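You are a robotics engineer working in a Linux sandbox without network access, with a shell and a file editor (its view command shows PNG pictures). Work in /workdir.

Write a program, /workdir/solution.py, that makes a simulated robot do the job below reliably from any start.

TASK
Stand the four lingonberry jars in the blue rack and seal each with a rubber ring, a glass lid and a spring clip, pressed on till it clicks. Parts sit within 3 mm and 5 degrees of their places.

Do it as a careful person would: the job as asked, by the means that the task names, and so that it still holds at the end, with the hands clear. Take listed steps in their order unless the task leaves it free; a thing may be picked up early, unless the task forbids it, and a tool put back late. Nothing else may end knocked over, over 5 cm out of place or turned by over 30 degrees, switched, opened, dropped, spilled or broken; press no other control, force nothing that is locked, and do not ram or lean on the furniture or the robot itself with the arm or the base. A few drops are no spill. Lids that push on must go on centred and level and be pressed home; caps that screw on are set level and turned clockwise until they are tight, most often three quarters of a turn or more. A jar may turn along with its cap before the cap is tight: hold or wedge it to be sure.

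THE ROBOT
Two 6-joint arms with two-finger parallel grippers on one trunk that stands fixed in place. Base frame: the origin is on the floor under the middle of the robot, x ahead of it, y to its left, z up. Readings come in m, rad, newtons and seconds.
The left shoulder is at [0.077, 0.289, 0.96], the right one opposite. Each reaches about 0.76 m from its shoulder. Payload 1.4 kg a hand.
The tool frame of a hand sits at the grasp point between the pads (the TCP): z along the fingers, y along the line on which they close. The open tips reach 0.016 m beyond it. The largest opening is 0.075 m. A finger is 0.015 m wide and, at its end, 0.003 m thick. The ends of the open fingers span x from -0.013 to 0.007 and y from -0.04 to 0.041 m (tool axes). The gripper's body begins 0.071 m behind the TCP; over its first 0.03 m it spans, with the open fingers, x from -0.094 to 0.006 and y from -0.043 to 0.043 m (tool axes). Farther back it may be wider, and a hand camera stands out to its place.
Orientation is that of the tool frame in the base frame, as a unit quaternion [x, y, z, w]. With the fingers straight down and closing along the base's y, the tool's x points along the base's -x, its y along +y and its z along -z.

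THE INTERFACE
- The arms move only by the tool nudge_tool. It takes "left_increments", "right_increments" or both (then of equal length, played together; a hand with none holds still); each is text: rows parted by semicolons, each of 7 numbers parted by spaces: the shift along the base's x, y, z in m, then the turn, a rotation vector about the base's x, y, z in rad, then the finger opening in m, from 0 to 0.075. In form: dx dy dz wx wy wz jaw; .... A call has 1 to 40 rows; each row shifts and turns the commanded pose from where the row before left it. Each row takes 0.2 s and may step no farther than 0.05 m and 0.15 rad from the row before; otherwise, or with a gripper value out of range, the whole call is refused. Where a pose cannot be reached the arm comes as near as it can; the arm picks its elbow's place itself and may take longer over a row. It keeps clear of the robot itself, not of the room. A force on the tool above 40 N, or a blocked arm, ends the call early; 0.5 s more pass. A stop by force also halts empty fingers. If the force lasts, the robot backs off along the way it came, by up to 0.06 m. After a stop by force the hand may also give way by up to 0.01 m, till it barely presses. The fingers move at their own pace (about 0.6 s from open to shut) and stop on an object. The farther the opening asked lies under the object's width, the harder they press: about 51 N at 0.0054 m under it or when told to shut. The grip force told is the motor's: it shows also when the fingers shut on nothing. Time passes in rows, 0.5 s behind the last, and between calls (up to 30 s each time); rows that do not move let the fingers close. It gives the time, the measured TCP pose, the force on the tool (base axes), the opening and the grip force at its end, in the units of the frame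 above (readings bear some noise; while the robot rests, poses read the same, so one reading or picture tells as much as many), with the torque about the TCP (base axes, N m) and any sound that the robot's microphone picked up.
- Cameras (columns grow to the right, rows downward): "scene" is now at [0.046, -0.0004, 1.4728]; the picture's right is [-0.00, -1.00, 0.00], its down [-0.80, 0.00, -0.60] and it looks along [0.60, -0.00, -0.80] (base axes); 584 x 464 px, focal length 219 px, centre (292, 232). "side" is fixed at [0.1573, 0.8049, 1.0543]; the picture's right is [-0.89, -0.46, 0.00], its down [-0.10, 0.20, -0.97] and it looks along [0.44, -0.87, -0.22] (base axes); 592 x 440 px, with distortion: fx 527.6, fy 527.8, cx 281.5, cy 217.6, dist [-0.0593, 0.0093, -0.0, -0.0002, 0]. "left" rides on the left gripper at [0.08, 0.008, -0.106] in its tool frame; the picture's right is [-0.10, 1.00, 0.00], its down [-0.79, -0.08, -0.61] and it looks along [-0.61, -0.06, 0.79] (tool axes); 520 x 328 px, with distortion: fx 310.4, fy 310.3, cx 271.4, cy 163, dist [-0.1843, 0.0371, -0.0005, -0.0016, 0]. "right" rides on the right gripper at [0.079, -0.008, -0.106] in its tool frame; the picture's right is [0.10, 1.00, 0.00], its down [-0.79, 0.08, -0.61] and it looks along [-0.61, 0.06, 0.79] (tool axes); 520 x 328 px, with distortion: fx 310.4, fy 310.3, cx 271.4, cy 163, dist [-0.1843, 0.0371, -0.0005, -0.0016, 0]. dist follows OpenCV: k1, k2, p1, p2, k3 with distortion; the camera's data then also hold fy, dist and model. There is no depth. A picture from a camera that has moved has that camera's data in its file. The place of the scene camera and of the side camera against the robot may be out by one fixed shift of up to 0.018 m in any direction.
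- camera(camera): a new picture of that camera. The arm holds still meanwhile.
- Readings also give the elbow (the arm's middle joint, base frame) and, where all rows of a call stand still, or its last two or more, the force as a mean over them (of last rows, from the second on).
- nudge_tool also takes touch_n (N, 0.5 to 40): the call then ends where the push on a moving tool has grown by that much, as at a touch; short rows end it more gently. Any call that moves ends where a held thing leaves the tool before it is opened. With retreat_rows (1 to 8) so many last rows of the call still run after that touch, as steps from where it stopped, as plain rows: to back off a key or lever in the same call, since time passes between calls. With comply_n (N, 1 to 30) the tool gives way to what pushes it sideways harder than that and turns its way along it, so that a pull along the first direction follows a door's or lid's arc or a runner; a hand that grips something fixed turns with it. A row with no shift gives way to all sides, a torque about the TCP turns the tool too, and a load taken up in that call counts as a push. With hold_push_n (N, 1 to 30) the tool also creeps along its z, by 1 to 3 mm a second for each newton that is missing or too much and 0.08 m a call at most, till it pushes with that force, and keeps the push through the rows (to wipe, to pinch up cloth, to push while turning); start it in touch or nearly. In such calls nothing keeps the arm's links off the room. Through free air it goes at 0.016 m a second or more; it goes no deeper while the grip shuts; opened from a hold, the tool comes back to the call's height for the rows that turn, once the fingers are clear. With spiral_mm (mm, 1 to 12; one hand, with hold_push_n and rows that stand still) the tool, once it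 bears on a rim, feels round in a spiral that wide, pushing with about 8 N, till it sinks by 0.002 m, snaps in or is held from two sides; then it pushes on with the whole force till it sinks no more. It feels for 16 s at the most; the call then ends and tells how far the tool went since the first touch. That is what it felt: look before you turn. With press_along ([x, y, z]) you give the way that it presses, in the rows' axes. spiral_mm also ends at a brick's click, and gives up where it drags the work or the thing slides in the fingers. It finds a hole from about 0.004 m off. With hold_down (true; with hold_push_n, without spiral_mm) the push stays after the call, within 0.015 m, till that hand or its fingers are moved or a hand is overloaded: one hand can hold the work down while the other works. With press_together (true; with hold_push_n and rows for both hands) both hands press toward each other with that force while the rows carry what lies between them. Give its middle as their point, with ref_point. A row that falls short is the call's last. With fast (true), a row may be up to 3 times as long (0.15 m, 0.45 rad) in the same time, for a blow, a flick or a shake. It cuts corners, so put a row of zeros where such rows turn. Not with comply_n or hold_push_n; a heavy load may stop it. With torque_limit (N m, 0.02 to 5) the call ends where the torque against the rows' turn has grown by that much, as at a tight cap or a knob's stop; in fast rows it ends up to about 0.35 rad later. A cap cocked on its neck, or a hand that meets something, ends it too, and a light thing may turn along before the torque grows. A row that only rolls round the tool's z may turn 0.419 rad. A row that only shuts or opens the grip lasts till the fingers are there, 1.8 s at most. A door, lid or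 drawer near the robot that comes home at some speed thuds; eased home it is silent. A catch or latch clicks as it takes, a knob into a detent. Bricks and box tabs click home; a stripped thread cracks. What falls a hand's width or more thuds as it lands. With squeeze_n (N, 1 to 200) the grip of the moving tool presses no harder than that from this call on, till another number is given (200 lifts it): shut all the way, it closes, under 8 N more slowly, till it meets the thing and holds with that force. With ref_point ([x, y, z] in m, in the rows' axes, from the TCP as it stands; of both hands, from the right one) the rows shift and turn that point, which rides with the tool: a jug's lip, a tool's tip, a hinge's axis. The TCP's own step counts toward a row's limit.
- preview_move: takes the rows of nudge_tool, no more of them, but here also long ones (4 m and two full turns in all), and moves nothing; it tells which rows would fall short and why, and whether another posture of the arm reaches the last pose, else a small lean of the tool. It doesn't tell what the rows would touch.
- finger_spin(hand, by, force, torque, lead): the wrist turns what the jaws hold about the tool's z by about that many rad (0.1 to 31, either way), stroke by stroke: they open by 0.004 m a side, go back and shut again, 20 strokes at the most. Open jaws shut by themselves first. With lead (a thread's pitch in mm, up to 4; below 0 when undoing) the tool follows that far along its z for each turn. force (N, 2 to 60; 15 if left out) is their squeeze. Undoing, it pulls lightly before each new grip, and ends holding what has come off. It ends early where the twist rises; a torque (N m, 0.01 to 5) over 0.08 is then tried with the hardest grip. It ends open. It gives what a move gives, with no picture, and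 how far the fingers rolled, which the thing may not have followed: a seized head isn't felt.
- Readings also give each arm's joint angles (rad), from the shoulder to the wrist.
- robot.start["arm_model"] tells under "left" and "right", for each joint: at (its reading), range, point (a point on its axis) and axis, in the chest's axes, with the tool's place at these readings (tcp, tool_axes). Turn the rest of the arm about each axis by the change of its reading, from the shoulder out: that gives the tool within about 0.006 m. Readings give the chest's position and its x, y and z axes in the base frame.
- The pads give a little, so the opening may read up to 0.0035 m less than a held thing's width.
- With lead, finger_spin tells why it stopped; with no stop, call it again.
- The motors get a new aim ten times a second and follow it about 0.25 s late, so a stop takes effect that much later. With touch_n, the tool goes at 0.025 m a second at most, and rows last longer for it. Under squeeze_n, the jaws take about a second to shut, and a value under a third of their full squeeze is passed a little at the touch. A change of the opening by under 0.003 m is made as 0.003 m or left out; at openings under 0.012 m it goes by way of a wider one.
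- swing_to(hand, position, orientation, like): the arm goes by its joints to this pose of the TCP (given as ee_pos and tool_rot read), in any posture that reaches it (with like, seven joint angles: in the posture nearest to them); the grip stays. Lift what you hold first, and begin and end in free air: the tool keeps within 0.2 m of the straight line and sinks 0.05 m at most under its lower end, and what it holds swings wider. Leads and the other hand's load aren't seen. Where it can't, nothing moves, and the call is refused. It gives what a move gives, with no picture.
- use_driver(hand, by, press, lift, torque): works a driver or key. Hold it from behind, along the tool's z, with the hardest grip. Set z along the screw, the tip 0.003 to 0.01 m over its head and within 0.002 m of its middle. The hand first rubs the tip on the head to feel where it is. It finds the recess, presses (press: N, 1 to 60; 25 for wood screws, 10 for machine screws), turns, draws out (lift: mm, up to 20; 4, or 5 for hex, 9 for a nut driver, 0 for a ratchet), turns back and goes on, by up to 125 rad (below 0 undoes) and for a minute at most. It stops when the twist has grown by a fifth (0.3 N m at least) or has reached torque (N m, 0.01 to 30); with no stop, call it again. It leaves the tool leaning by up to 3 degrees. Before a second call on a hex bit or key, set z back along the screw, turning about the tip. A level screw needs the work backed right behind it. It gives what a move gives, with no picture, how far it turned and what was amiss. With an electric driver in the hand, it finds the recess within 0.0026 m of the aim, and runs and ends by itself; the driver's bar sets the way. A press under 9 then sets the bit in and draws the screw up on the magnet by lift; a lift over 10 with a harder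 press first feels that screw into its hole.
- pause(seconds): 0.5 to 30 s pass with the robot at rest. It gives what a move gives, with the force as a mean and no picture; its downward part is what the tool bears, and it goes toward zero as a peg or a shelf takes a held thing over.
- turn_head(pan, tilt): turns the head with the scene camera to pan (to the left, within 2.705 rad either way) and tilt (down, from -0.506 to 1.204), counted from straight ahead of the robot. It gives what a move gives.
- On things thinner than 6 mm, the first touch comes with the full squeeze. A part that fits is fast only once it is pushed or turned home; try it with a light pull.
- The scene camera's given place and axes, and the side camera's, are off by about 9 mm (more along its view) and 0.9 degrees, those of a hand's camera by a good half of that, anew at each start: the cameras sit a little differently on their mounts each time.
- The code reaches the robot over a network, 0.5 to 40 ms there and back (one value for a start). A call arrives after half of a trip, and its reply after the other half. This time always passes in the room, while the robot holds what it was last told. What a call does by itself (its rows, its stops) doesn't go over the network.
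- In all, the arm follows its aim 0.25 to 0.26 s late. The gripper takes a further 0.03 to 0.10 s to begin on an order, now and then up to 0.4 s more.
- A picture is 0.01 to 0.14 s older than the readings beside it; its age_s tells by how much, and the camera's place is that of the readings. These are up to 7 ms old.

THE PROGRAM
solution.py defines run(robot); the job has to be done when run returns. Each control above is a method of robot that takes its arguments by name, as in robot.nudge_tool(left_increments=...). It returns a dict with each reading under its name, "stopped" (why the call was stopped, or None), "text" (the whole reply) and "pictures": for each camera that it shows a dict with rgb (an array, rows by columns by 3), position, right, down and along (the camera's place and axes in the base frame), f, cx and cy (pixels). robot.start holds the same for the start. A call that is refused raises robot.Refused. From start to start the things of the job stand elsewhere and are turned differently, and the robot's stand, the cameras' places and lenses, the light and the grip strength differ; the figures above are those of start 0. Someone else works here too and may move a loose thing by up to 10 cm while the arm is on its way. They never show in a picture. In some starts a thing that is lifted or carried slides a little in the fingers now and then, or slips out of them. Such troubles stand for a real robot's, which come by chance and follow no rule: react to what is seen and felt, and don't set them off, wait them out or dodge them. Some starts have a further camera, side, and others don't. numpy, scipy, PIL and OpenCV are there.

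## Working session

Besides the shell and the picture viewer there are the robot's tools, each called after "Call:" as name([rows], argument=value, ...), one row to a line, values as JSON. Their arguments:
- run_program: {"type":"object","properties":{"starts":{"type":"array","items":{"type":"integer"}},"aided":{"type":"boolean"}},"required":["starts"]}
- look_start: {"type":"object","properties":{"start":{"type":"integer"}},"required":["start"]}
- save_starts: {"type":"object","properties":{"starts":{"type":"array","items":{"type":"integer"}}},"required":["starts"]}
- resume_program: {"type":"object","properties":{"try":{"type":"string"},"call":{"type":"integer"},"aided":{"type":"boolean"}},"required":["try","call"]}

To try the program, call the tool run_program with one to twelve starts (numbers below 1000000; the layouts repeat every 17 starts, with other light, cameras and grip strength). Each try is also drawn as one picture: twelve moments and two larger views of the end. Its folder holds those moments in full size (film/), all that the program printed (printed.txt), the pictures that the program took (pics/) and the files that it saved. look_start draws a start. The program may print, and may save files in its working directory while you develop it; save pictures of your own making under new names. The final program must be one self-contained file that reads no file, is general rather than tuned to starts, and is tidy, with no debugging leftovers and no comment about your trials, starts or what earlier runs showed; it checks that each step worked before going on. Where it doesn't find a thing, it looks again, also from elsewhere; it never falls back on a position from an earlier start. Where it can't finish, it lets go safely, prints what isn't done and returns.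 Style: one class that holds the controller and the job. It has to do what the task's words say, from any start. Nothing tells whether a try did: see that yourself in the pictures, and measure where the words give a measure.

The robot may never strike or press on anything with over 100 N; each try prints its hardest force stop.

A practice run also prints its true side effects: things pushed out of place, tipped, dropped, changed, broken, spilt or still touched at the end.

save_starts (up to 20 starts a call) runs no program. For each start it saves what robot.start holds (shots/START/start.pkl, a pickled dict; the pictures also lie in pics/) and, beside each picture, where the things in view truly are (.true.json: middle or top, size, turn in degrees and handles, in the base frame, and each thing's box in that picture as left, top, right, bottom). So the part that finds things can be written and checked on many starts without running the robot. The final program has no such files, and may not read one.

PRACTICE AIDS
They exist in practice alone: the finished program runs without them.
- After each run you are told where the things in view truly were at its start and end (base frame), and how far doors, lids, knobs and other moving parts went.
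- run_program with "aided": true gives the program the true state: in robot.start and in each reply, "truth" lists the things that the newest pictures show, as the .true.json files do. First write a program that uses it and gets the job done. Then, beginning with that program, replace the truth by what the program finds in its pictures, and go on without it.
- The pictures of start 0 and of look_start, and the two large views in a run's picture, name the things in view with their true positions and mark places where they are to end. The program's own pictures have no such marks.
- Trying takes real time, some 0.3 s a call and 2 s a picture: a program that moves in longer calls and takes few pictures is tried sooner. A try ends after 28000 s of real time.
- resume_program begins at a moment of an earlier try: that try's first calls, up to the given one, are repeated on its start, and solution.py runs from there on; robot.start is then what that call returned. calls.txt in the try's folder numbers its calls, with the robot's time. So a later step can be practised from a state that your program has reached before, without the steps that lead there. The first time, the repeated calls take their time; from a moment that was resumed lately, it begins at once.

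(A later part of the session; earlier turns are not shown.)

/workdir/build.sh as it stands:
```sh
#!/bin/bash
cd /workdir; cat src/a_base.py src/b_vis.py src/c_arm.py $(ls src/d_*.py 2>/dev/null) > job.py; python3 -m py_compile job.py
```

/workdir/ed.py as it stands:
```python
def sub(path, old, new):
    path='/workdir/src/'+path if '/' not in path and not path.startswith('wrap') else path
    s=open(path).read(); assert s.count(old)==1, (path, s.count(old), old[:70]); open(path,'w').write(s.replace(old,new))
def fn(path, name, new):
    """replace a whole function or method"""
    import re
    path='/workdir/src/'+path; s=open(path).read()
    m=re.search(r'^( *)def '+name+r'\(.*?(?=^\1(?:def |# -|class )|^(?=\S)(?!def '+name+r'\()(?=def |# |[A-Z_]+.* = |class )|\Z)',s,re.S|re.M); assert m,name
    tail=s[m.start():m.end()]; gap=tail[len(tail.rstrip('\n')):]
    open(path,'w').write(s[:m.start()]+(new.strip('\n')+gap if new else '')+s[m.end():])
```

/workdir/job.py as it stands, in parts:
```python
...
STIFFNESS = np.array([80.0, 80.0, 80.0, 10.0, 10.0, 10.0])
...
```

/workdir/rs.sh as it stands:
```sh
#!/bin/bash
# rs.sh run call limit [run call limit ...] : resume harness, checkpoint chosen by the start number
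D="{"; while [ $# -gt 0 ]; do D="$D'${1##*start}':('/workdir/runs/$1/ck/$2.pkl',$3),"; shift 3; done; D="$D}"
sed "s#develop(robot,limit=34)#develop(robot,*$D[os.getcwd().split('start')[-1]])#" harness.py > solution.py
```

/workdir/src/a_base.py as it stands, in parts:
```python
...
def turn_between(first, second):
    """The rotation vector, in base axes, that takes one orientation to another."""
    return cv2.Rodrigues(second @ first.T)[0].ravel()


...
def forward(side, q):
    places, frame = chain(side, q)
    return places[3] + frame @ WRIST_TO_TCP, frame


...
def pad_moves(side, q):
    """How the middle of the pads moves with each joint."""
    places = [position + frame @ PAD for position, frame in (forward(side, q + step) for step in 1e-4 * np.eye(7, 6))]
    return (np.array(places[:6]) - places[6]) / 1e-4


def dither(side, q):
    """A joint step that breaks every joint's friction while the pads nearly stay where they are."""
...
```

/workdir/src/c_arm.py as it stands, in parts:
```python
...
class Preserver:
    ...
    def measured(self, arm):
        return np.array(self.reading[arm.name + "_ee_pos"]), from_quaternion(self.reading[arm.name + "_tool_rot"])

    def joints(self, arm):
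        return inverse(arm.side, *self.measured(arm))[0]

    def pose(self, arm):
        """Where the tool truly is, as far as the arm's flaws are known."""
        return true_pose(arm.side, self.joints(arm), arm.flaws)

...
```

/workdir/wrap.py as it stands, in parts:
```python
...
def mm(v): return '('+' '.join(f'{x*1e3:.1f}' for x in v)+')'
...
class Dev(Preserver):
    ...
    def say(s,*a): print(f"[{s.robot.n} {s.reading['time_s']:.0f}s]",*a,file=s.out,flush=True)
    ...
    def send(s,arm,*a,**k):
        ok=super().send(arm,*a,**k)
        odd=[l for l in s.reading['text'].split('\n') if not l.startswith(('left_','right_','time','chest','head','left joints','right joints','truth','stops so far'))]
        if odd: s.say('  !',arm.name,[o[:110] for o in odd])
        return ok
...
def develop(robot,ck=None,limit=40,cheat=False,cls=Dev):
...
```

```bash
cd /workdir; awk -F'[][ ]' '($2>=597)' runs/069_start112/out.txt | grep -v ' load \| jar (' | cut -c1-190; grep -h ' press ' runs/06[379]_*/out.txt | awk '{for(i=1;i<=NF;i++) if($i=="steps") printf "%s%s ", $(i+1), ($0~/snap/?"":"!")} END{print ""}'
```

```text
[597 906s]  EXAMINE lid seated tilt 0.1 0.82 (2.6 0.4 0.2) truth (0.821, 0, '(0.0 0.0)')
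[597 906s] === step 15 clip known 4 plan 1.2s right [0.473 0.101 0.743] tilt 1.0 cost 1.2 lean 30 yaw 44 side 0
[601 913s]  seen [0.4803 0.1019 0.7504] tilt 0.1 score 0.76 ([0.484, 0.097, 0.772], 0)
[605 918s]  again (0.3 -0.6 0.0)
[606 922s]  in err (0.5 -0.7 -1.5)
[647 993s]   ! right ['stopped in row 3 (right hand): the arm was blocked; the commanded pose is now the measured one']
[649 994s]  press  steps 6 before (-0.1 0.3 7.0) moved (1.0 -0.8 0.5)
[655 1001s]  EXAMINE clip crooked tilt 0.3 0.64 (3.0 0.5 -0.5) truth (0.827, 0, '(1.2 -0.6)')
[655 1001s] === step 16 clip known 4 plan 1.2s right [ 0.551 -0.392  0.746] tilt 1.6 cost 0.4 lean 20 yaw -11 side 0
[659 1009s]  seen [ 0.551  -0.393   0.7501] tilt 0.1 score 0.72 ([0.541, -0.395, 0.772], 0)
[661 1012s]  again (-0.8 0.5 0.0)
[662 1016s]  in err (0.4 0.4 0.2)
[685 1050s]   ! right ['heard: snap']
[686 1051s]  press heard: snap steps 6 before (0.1 0.9 4.9) moved (-0.3 -1.7 -1.6)
[692 1058s]  EXAMINE clip seated tilt 0.5 0.66 (-0.2 -1.2 -0.3) truth (0.826, 0, '(0.5 0.4)')
[692 1058s] === step 17 clip known 3 plan 0.9s right [ 0.557 -0.038  0.804] tilt 0.3 cost 1.7 lean 30 yaw -2 side 0
[696 1064s]  seen [ 0.5552 -0.0368  0.8054] tilt 0.9 score 0.68 ([0.559, -0.044, 0.827], 0)
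[700 1069s]  again (-0.4 -0.7 0.0)
[701 1073s]  in err (0.7 1.3 3.2)
[727 1117s]   ! right ['stopped in row 3 (right hand): the arm was blocked; the commanded pose is now the measured one']
[729 1118s]  press  steps 4 before (1.8 0.0 8.0) moved (-0.0 -1.6 -0.6)
[735 1125s]  EXAMINE clip crooked tilt 0.3 0.61 (2.2 -0.4 0.1) truth (0.827, 0, '(0.7 -0.5)')
[735 1125s] === step 18 clip known 3 plan 1.1s right [ 0.352 -0.417  0.746] tilt 11.5 cost 0.0 lean 10 yaw -22 side 0
[739 1133s]  seen [ 0.357  -0.4195  0.7456] tilt 12.4 score 0.70 ([0.547, -0.146, 0.826], 0)
[743 1138s]  again (0.2 0.3 0.0)
[744 1142s]  in err (0.1 -0.5 1.0)
[765 1172s]   ! right ['heard: snap']
[766 1173s]  press heard: snap steps 6 before (0.6 1.2 3.1) moved (0.2 0.0 -1.5)
[772 1179s]  EXAMINE clip seated tilt 0.9 0.68 (-1.0 -3.0 -0.2) truth (0.826, 0, '(100.5 0.4)')
[772 1179s] === step 19 clip known 2 plan 0.9s left [0.455 0.203 0.746] tilt 2.0 cost 0.5 lean 20 yaw -14 side 0
[778 1190s]  seen [0.4587 0.2009 0.7493] tilt 0.1 score 0.70 ([0.463, 0.203, 0.772], 0)
[780 1194s]  again (1.0 -1.1 0.0)
[781 1198s]  in err (-0.6 -0.3 0.2)
[800 1224s]   ! left ['heard: snap']
[801 1225s]  press heard: snap steps 4 before (-0.5 0.0 5.4) moved (0.2 -1.0 -1.9)
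[807 1232s]  EXAMINE clip seated tilt 1.0 0.62 (-0.7 -0.7 -1.4) truth (0.826, 0, '(1.0 0.2)')
[807 1232s] === step 20 clip known 1 plan 0.5s left [ 0.556 -0.039  0.805] tilt 0.3 cost 2.6 lean 40 yaw -34 side 0
[811 1238s]  NOT SEEN [ 0.5564 -0.0392  0.8046] tilt 0.3 score 0.61 ([0.559, -0.042, 0.827], 0)
[815 1242s]  seen [ 0.5534 -0.0381  0.8038] tilt 1.2 score 0.59 ([0.559, -0.042, 0.827], 0)
[819 1248s]  again (2.1 -0.7 0.0)
[820 1252s]  in err (-0.6 0.3 0.7)
[838 1279s]   ! left ['stopped in row 3 (left hand): the arm was blocked; the commanded pose is now the measured one']
[840 1281s]  press  steps 4 before (0.0 -1.9 4.6) moved (-0.5 -1.9 0.6)
[846 1288s]  EXAMINE clip crooked tilt 0.7 0.53 (-0.4 3.9 -0.1) truth (0.827, 0, '(0.7 0.7)')
[846 1288s] === step 21 clip known 1 plan 0.5s right [ 0.554 -0.035  0.804] tilt 0.7 cost 2.5 lean 30 yaw 58 side 0
[852 1301s]  seen [ 0.5566 -0.0397  0.8039] tilt 0.2 score 0.59 ([0.559, -0.043, 0.827], 0)
[854 1304s]  again (-0.2 -0.2 0.0)
[855 1308s]  in err (0.5 -0.1 -0.5)
[878 1342s]   ! right ['heard: snap', 'stopped in row 3 (right hand): the arm was blocked; the commanded pose is now the measured one']
[880 1344s]  press heard: snap steps 7 before (-1.2 -1.0 7.1) moved (-1.1 -0.5 -1.4)
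[886 1351s]  EXAMINE clip seated tilt 0.8 0.60 (0.2 -1.3 -0.0) truth (0.826, 0, '(0.9 -0.3)')
[887 1355s] ok Well 1: jar sealed
[887 1355s] ok Well 2: jar sealed
[887 1355s] ok Well 3: jar sealed
[887 1355s] ok Well 4: jar sealed
[887 1355s] stacks [4, 4, 4, 4]
[887 1355s] real 1837
5 5 5! 6! 4 5 10! 10! 7! 5 6 6 5 4 4 5 5 6 6 5! 5 6 6 5 5 4 5 4 3 5 5 5 5 5 5 6 4 6 4 4 7 5 4 4 5 6 6 4 3 5 7 4 5 4 5 4 6 4 6 5 5 5 5 6 8 6 5 6! 6 4! 6 4 4! 7 5 4 5 4 
```

```bash
cd /workdir && cat > solution.py <<'E'
import os; os.environ['OMP_NUM_THREADS']=os.environ['OPENBLAS_NUM_THREADS']='1'
import sys; sys.path.insert(0,'/workdir')
from wrap import *
class D(Dev):
    def log(s,arm,t,goal):
        p,f=forward(arm.side,goal); m,g=s.measured(arm)
        s.say('   P',t,'q',s.joints(arm).round(3),'lag',((goal-s.joints(arm))*1e3).round(),'off',mm(p-m),f'{np.linalg.norm(turn_between(f,g)):.2f}','F',s.reading[arm.name+'_contact_force'],s.reading['stopped'] and s.reading['stopped'][:60],s.heard)
    def press(s,arm):
        for trial in range(3):
            for force in (6,10,14,18,22):
                q=s.joints(arm); goal,shake=q+arm.bias-force*pad_moves(arm.side,q)[:,2]/STIFFNESS,dither(arm.side,q)
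                rows=[[goal+shake,goal-shake,goal],[goal],[goal+2*shake,goal-2*shake,goal+shake,goal-shake,goal]][trial]
                t=s.reading['time_s']; s.send(arm,rows); s.log(arm,f"{trial} {force} {s.reading['time_s']-t:.1f}s",goal)
                if 'snap' in s.heard: raise KeyboardInterrupt
            s.send(arm,[s.joints(arm)+arm.bias])
        raise KeyboardInterrupt
def run(robot): develop(robot,'/workdir/runs/069_start112/ck/692.pkl',34,cls=D)
E
```

```text
(no output)
```

Call:
resume_program(try="069_start112", call=692)

```text
start 112: the program ran to its end; ended at 1141 s after 55 calls; force stops 0; side effects: preserve clip0 is still touched; picture: runs/070_start112/film.png
truly, at the start (base frame, m): preserving rack middle [0.501, -0.092, 0.759], turned -90.0 degrees; lingonberry jar middle [0.6, 0.308, 0.786], turned 125.0 degrees; rubber ring middle [0.561, 0.094, 0.767], turned -92.0 degrees; glass lid middle [0.583, 0.22, 0.756], turned -175.0 degrees; lingonberry jar middle [0.632, -0.501, 0.776], turned 30.0 degrees; rubber ring middle [0.56, -0.3, 0.767], turned -90.0 degrees; glass lid middle [0.525, -0.515, 0.756], turned -146.0 degrees; lingonberry jar middle [0.392, 0.331, 0.786], turned -118.0 degrees; rubber ring middle [0.391, 0.099, 0.767], turned -92.0 degrees; glass lid middle [0.484, 0.31, 0.756], turned 165.0 degrees; lingonberry jar middle [0.391, -0.613, 0.768], turned 9.0 degrees; rubber ring middle [0.39, -0.3, 0.767], turned -90.0 degrees; glass lid middle [0.667, -0.332, 0.746], turned -102.0 degrees; spring clip middle [0.483, 0.096, 0.772], turned -92.0 degrees; spring clip middle [0.541, -0.395, 0.772], turned 105.0 degrees; spring clip middle [0.462, 0.203, 0.772], turned -26.0 degrees
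truly, at the end (base frame, m): preserving rack middle [0.501, -0.092, 0.759], turned -90.0 degrees; lingonberry jar middle [0.552, -0.041, 0.784], turned 89.0 degrees; rubber ring middle [0.452, -0.041, 0.813], turned -141.0 degrees; glass lid middle [0.452, -0.143, 0.821], turned 176.0 degrees; lingonberry jar middle [0.551, -0.142, 0.784], turned 66.0 degrees; rubber ring middle [0.553, -0.041, 0.813], turned -44.0 degrees; glass lid middle [0.552, -0.141, 0.821], turned -103.0 degrees; lingonberry jar middle [0.452, -0.041, 0.784], turned -165.0 degrees; rubber ring middle [0.551, -0.141, 0.813], turned -84.0 degrees; glass lid middle [0.453, -0.041, 0.821], turned 137.0 degrees; lingonberry jar middle [0.451, -0.142, 0.784], turned 175.0 degrees; rubber ring middle [0.451, -0.143, 0.813], turned -21.0 degrees; glass lid middle [0.553, -0.041, 0.821], turned -63.0 degrees; spring clip middle [0.559, -0.041, 0.826], turned -85.0 degrees; spring clip middle [0.547, -0.146, 0.826], turned 134.0 degrees; spring clip middle [0.463, 0.203, 0.772], turned -26.0 degrees
```

```bash
cd /workdir && grep -v ' load \| jar (' runs/070_start112/out.txt | cut -c1-260
```

```text
[692 1058s] === step 17 clip known 3 plan 1.0s right [ 0.557 -0.038  0.804] tilt 0.3 cost 1.7 lean 30 yaw -2 side 0
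[696 1064s]  seen [ 0.556  -0.0373  0.8047] tilt 0.6 score 0.70 None
[700 1069s]  again (-0.8 1.5 0.0)
[701 1073s]  in err (0.2 1.6 2.3)
[725 1113s]    P 0 6 1.1s q [0.481 0.745 1.447 0.248 1.562 0.02 ] lag [-0. 34. 22. 71. -1.  4.] off (-23.8 -12.3 -32.9) 0.13 F [-0.5, -0.8, 5.9] None 
[726 1114s]    P 0 10 1.2s q [0.481 0.745 1.451 0.256 1.564 0.019] lag [ -0.  64.  36. 118.  -1.   1.] off (-42.1 -21.9 -55.2) 0.22 F [-1.8, -0.2, 9.0] None 
[727 1115s]    P 0 14 1.1s q [0.482 0.743 1.459 0.257 1.564 0.018] lag [ -1.  91.  49. 173.   0.   1.] off (-62.2 -33.0 -74.6) 0.31 F [-4.1, -2.4, 12.1] None 
[728 1117s]   ! right ['stopped in row 3 (right hand): the arm was blocked; the commanded pose is now the measured one']
[728 1117s]    P 0 18 1.6s q [0.483 0.737 1.461 0.236 1.564 0.019] lag [ -1. 121.  72. 241.   1.  -1.] off (-88.8 -47.1 -98.1) 0.43 F [-0.3, -1.0, 2.9] stopped in row 3 (right hand): the arm was blocked; the comm 
[730 1120s]   ! right ['stopped in row 6 (right hand): the arm was blocked; the commanded pose is now the measured one']
[730 1120s]    P 0 22 3.0s q [0.481 0.737 1.464 0.231 1.566 0.018] lag [  2. 144.  90. 285.  -0.  -1.] off (-109.6 -56.5 -112.1) 0.52 F [-1.0, 0.0, 2.3] stopped in row 6 (right hand): the arm was blocked; the comm 
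[733 1122s]    P 1 6 0.7s q [0.483 0.739 1.46  0.241 1.564 0.017] lag [-0. 33. 25. 69. -0.  2.] off (-24.2 -12.7 -33.0) 0.13 F [3.4, 1.4, 3.4] None 
[734 1123s]    P 1 10 0.7s q [0.481 0.74  1.459 0.248 1.564 0.017] lag [  2.  62.  40. 120.   0.  -1.] off (-44.0 -21.6 -55.8) 0.22 F [4.1, 3.0, 7.6] None 
[735 1124s]   ! right ['stopped in row 1 (right hand): the arm was blocked; the commanded pose is now the measured one']
[735 1124s]    P 1 14 1.3s q [0.483 0.737 1.46  0.237 1.567 0.02 ] lag [ -2.  92.  56. 186.  -2.  -2.] off (-66.5 -35.6 -79.3) 0.33 F [-1.4, 0.5, 1.7] stopped in row 1 (right hand): the arm was blocked; the comm 
[737 1126s]   ! right ['stopped in row 3 (right hand): the arm was blocked; the commanded pose is now the measured one']
[737 1126s]    P 1 18 2.3s q [0.483 0.736 1.464 0.231 1.564 0.018] lag [  0. 117.  72. 235.   3.   1.] off (-86.9 -45.9 -96.3) 0.42 F [0.3, -1.3, 2.0] stopped in row 3 (right hand): the arm was blocked; the comm 
[739 1129s]   ! right ['stopped in row 4 (right hand): the arm was blocked; the commanded pose is now the measured one']
[739 1129s]    P 1 22 2.6s q [0.482 0.738 1.464 0.228 1.565 0.017] lag [  1. 142.  94. 284.   2.  -0.] off (-110.0 -57.6 -112.7) 0.52 F [1.7, -0.3, 3.3] stopped in row 4 (right hand): the arm was blocked; the comm 
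[742 1132s]    P 2 6 1.7s q [0.481 0.735 1.464 0.247 1.561 0.014] lag [ 2. 37. 19. 65.  4.  6.] off (-22.5 -11.1 -32.4) 0.12 F [-0.5, -1.0, 5.3] None 
[743 1134s]    P 2 10 1.6s q [0.48  0.736 1.464 0.252 1.557 0.01 ] lag [  1.  61.  39. 120.   4.   4.] off (-43.4 -22.2 -55.1) 0.22 F [0.8, -1.0, 8.9] None 
[744 1135s]    P 2 14 1.5s q [0.479 0.737 1.466 0.258 1.556 0.008] lag [  1.  88.  56. 167.   3.   2.] off (-62.9 -32.4 -74.0) 0.31 F [-0.6, 1.0, 12.0] None 
[745 1137s]   ! right ['stopped in row 5 (right hand): the arm was blocked; the commanded pose is now the measured one']
[745 1137s]    P 2 18 2.0s q [0.479 0.733 1.466 0.233 1.551 0.004] lag [  0. 120.  74. 243.   8.   4.] off (-89.5 -47.6 -97.8) 0.44 F [0.6, 0.3, 0.5] stopped in row 5 (right hand): the arm was blocked; the comm 
[747 1141s]   ! right ['heard: snap', 'stopped in row 8 (right hand): the arm was blocked; the commanded pose is now the measured one']
[747 1141s]    P 2 22 3.4s q [0.479 0.736 1.471 0.224 1.55  0.002] lag [ -0. 140.  89. 289.   5.   1.] off (-109.1 -57.7 -110.2) 0.52 F [-1.1, -0.1, 1.3] stopped in row 8 (right hand): the arm was blocked; the comm heard: snap
[747 1141s] LIMIT
[747 1141s] stacks [3, 3, 4, 3]
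[747 1141s] real 188
```

```bash
cd /workdir && cat > /tmp/e5.py <<'E'
import sys; sys.path.insert(0,'/workdir')
from ed import *
fn('d_zput.py','press','''    def press(self, arm):
        """Pushes straight down, each time harder, until the clip clicks. Each joint is commanded as far beyond its angle
        as the push bends it, and eased off before the call ends, or the arm would count as blocked."""
        for force in range(12, 50, 4):
            q, ramp = self.joints(arm), list(range(4, force, 4))
            bend, shake = -pad_moves(arm.side, q)[:, 2] / STIFFNESS, dither(arm.side, q)
            path = [q + arm.bias + bend * push + shake * (-1) ** i for i, push in enumerate(ramp + [force] * 4 + ramp[::-1])]
            if "snap" in self.heard or not self.send(arm, path):
                break
        self.send(arm, [self.joints(arm) + arm.bias])
        arm.aim = self.pose(arm)
''')
E
python3 /tmp/e5.py && ./build.sh && ./rs.sh 069_start112 597 40
```

```text
(no output)
```

Call:
resume_program(try="069_start112", call=597, aided=true)

```text
start 112: the program ran to its end; ended at 1143 s after 141 calls; force stops 0; side effects: none; picture: runs/071_start112/film.png
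truly, at the start (base frame, m): preserving rack middle [0.501, -0.092, 0.759], turned -90.0 degrees; lingonberry jar middle [0.6, 0.308, 0.786], turned 125.0 degrees; rubber ring middle [0.561, 0.094, 0.767], turned -92.0 degrees; glass lid middle [0.583, 0.22, 0.756], turned -175.0 degrees; lingonberry jar middle [0.632, -0.501, 0.776], turned 30.0 degrees; rubber ring middle [0.56, -0.3, 0.767], turned -90.0 degrees; glass lid middle [0.525, -0.515, 0.756], turned -146.0 degrees; lingonberry jar middle [0.392, 0.331, 0.786], turned -118.0 degrees; rubber ring middle [0.391, 0.099, 0.767], turned -92.0 degrees; glass lid middle [0.484, 0.31, 0.756], turned 165.0 degrees; lingonberry jar middle [0.391, -0.613, 0.768], turned 9.0 degrees; rubber ring middle [0.39, -0.3, 0.767], turned -90.0 degrees; glass lid middle [0.667, -0.332, 0.746], turned -102.0 degrees; spring clip middle [0.483, 0.096, 0.772], turned -92.0 degrees; spring clip middle [0.541, -0.395, 0.772], turned 105.0 degrees; spring clip middle [0.462, 0.203, 0.772], turned -26.0 degrees
truly, at the end (base frame, m): preserving rack middle [0.501, -0.092, 0.759], turned -90.0 degrees; lingonberry jar middle [0.552, -0.042, 0.784], turned 91.0 degrees; rubber ring middle [0.451, -0.041, 0.813], turned -141.0 degrees; glass lid middle [0.451, -0.143, 0.821], turned 175.0 degrees; lingonberry jar middle [0.55, -0.142, 0.784], turned 67.0 degrees; rubber ring middle [0.552, -0.042, 0.813], turned -41.0 degrees; glass lid middle [0.55, -0.142, 0.821], turned -103.0 degrees; lingonberry jar middle [0.451, -0.041, 0.784], turned -165.0 degrees; rubber ring middle [0.55, -0.141, 0.813], turned -83.0 degrees; glass lid middle [0.451, -0.041, 0.821], turned 137.0 degrees; lingonberry jar middle [0.451, -0.142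, 0.784], turned 174.0 degrees; rubber ring middle [0.451, -0.143, 0.813], turned -21.0 degrees; glass lid middle [0.552, -0.042, 0.821], turned -56.0 degrees; spring clip middle [0.558, -0.044, 0.826], turned -106.0 degrees; spring clip middle [0.545, -0.147, 0.826], turned 135.0 degrees; spring clip middle [0.456, -0.037, 0.826], turned -52.0 degrees
```

```bash
cd /workdir && cut -c1-200 runs/071_start112/out.txt
```

```text
[597 906s] === step 15 clip known 4 plan 1.1s right [0.473 0.101 0.743] tilt 1.0 cost 1.2 lean 30 yaw 44 side 0
[601 912s]  seen [0.4804 0.1023 0.7503] tilt 0.1 score 0.76 ([0.484, 0.097, 0.772], 0)
[605 918s]  again (-1.1 0.1 0.0)
[606 921s]  in err (-1.2 0.4 1.6)
[611 927s]  load (24.3 0.0 44.7) d (1.9 0.0 -0.1) pitch 30.4 roll 0.4 score 0.77/0.32 w 0.0143
[615 933s]  load (24.3 0.0 44.7) d (0.9 -0.2 -1.8) pitch 30.5 roll 0.2 score 0.73/0.73 w 0.0143
[615 933s]  jar ('(3.3 1.2 -1.4)', 0.74)
[619 938s]  load (24.3 0.0 44.7) d (-0.8 -0.1 0.9) pitch 29.7 roll 0.2 score 0.72/0.72 w 0.0143
[619 938s]  jar ('(4.7 2.3 -1.4)', 0.69)
[622 947s]  lower True load off seat (-1.7 -0.9 1.7)
[626 958s]   ! right ['heard: snap']
[627 958s]  press heard: snap steps 4 before (-1.7 -1.1 6.7) moved (-1.1 -2.4 -1.6)
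[633 966s]  EXAMINE clip seated tilt 0.6 0.65 (0.2 -1.3 -0.4) truth (0.826, 0, '(-0.1 -0.3)')
[633 966s] === step 16 clip known 3 plan 0.8s right [ 0.551 -0.392  0.746] tilt 1.6 cost 0.4 lean 20 yaw -11 side 0
[637 973s]  seen [ 0.5507 -0.3926  0.75  ] tilt 0.1 score 0.72 ([0.541, -0.395, 0.772], 0)
[639 977s]  again (0.1 -0.2 0.0)
[640 980s]  in err (0.3 0.1 0.1)
[645 987s]  load (14.9 -0.2 44.9) d (-1.1 -0.2 -0.5) pitch 20.2 roll 0.7 score 0.65/0.43 w 0.0143
[649 992s]  load (14.9 -0.2 44.9) d (0.3 -0.2 0.5) pitch 21.3 roll 0.3 score 0.67/0.66 w 0.0143
[649 992s]  jar ('(1.1 -0.4 0.1)', 0.65)
[653 997s]  load (14.9 -0.2 44.9) d (0.9 0.1 -0.4) pitch 21.7 roll 0.4 score 0.69/0.67 w 0.0143
[653 997s]  jar ('(0.7 -1.2 0.8)', 0.69)
[656 1005s]  lower True load off seat (0.6 0.9 -0.4)
[660 1016s]   ! right ['heard: snap']
[661 1017s]  press heard: snap steps 4 before (0.5 0.7 4.6) moved (-1.1 -0.9 -1.2)
[667 1024s]  EXAMINE clip seated tilt 0.7 0.66 (-1.6 -1.2 -0.9) truth (0.826, 0, '(-0.5 -0.5)')
[667 1024s] === step 17 clip known 2 plan 0.5s right [ 0.352 -0.417  0.746] tilt 11.5 cost 0.0 lean 10 yaw -22 side 0
[671 1031s]  seen [ 0.3573 -0.4188  0.7461] tilt 13.0 score 0.71 ([0.545, -0.147, 0.826], 0)
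[675 1036s]  again (0.6 0.0 0.0)
[676 1040s]  in err (-1.2 0.4 0.4)
[681 1046s]  load (8.8 -0.6 48.1) d (0.7 -0.6 0.8) pitch 11.5 roll 1.2 score 0.70/0.60 w 0.0143
[685 1051s]  load (8.8 -0.6 48.1) d (-0.2 -0.0 -0.2) pitch 11.3 roll 1.1 score 0.69/0.66 w 0.0143
[685 1051s]  jar ('(-0.3 -3.3 0.3)', 0.73)
[689 1056s]  load (8.8 -0.6 48.1) d (0.4 -0.0 -0.6) pitch 11.8 roll 1.2 score 0.70/0.69 w 0.0143
[689 1056s]  jar ('(-0.3 -2.6 0.6)', 0.71)
[691 1062s]  lower True load off seat (-0.6 -0.1 -0.8)
[695 1073s]   ! right ['heard: snap']
[696 1074s]  press heard: snap steps 4 before (-0.3 -0.0 4.2) moved (1.3 0.1 -2.4)
[702 1081s]  EXAMINE clip seated tilt 0.8 0.65 (-0.9 -2.9 -0.5) truth (0.826, 0, '(98.5 -0.5)')
[702 1081s] === step 18 clip known 1 plan 0.3s left [0.455 0.203 0.746] tilt 2.0 cost 0.5 lean 20 yaw -14 side 0
[708 1091s]  seen [0.4583 0.2005 0.7494] tilt 0.1 score 0.70 ([0.463, 0.203, 0.772], 0)
[710 1094s]  again (1.6 -0.1 0.0)
[711 1098s]  in err (-1.9 0.2 -1.3)
[716 1104s]  load (12.7 -0.1 48.0) d (-0.4 -0.1 2.9) pitch 20.6 roll 0.1 score 0.71/0.53 w 0.0143
[720 1110s]  load (12.7 -0.1 48.0) d (1.2 -0.4 -0.8) pitch 22.1 roll 0.4 score 0.62/0.60 w 0.0143
[720 1110s]  jar ('(-0.2 0.3 0.5)', 0.73)
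[724 1115s]  load (12.7 -0.1 48.0) d (1.2 0.2 -0.9) pitch 21.7 roll 0.2 score 0.65/0.62 w 0.0143
[724 1115s]  jar ('(-0.9 -1.2 0.8)', 0.67)
[727 1123s]  lower True load off seat (1.3 -0.9 -0.2)
[730 1130s]   ! left ['heard: snap']
[731 1132s]  press heard: snap steps 3 before (1.1 -0.8 4.8) moved (-0.3 0.6 -1.6)
[737 1139s]  EXAMINE clip seated tilt 1.1 0.65 (-2.1 1.4 -0.6) truth (0.826, 0, '(0.0 0.1)')
[738 1143s] ok Well 1: jar sealed
[738 1143s] ok Well 2: jar sealed
[738 1143s] ok Well 3: jar sealed
[738 1143s] ok Well 4: jar sealed
[738 1143s] stacks [4, 4, 4, 4]
[738 1143s] real 434
```

```bash
cd /workdir && ls && cat build.sh && wc -l src/*.py job.py && cat harness.py
```

```text
__pycache__
an1.py
an2.py
an3.py
build.sh
cal0.pkl
cal0.py
cal1.py
cal2.pkl
cal2.py
ck
col.pkl
dbg.py
dev.py
dev2.py
dev3.py
ds.py
ed.py
fing0.py
harness.py
held.pkl
held.py
inhand.pkl
job.py
kin0.py
kin1.py
last.sh
lay.py
lg.sh
lq.sh
lying.pkl
m1.py
mont.py
old
pics
plt.py
pv.py
rp.py
rs.sh
runs
rx.py
shots
solution.py
src
start0
sv.py
t0.py
t1.py
t10.py
t11.py
t12.py
t13.py
t14.py
t15.py
t16.py
t17.py
t18.py
t19.py
t2.py
t20.py
t21.py
t22.py
t23.py
t24.py
t25.py
t26.py
t27.py
t28.py
t29.py
t3.py
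t30.py
t31.py
t32.py
t33.py
t34.py
t35.py
t36.py
t37.py
t38.py
t39.py
t4.py
t40.py
t41.py
t42.py
t43.py
t44.py
t45.py
t46.py
t47.py
t48.py
t49.py
t5.py
t50.py
t51.py
t52.py
t53.py
t54.py
t55.py
t56.py
t57.py
t58.py
t59.py
t6.py
t60.py
t61.py
t62.py
t63.py
t64.pkl
t64.py
t65.py
t66.py
t67.py
t68.pkl
t68.py
t69.py
t7.py
t70.py
t71.py
t72.py
t73.py
t74.py
t75.py
t8.py
t9.py
takes.pkl
up.py
v
vis0.py
wrap.py
#!/bin/bash
cd /workdir; cat src/a_base.py src/b_vis.py src/c_arm.py $(ls src/d_*.py 2>/dev/null) > job.py; python3 -m py_compile job.py
   555 src/a_base.py
   291 src/b_vis.py
   380 src/c_arm.py
   162 src/d_find.py
   136 src/d_plan.py
   189 src/d_take.py
   144 src/d_zput.py
   138 src/d_zzjob.py
  1995 job.py
  3990 total
import os; os.environ['OMP_NUM_THREADS']=os.environ['OPENBLAS_NUM_THREADS']='1'
import sys; sys.path.insert(0,'/workdir')
from wrap import *
def run(robot): develop(robot,limit=34)
```

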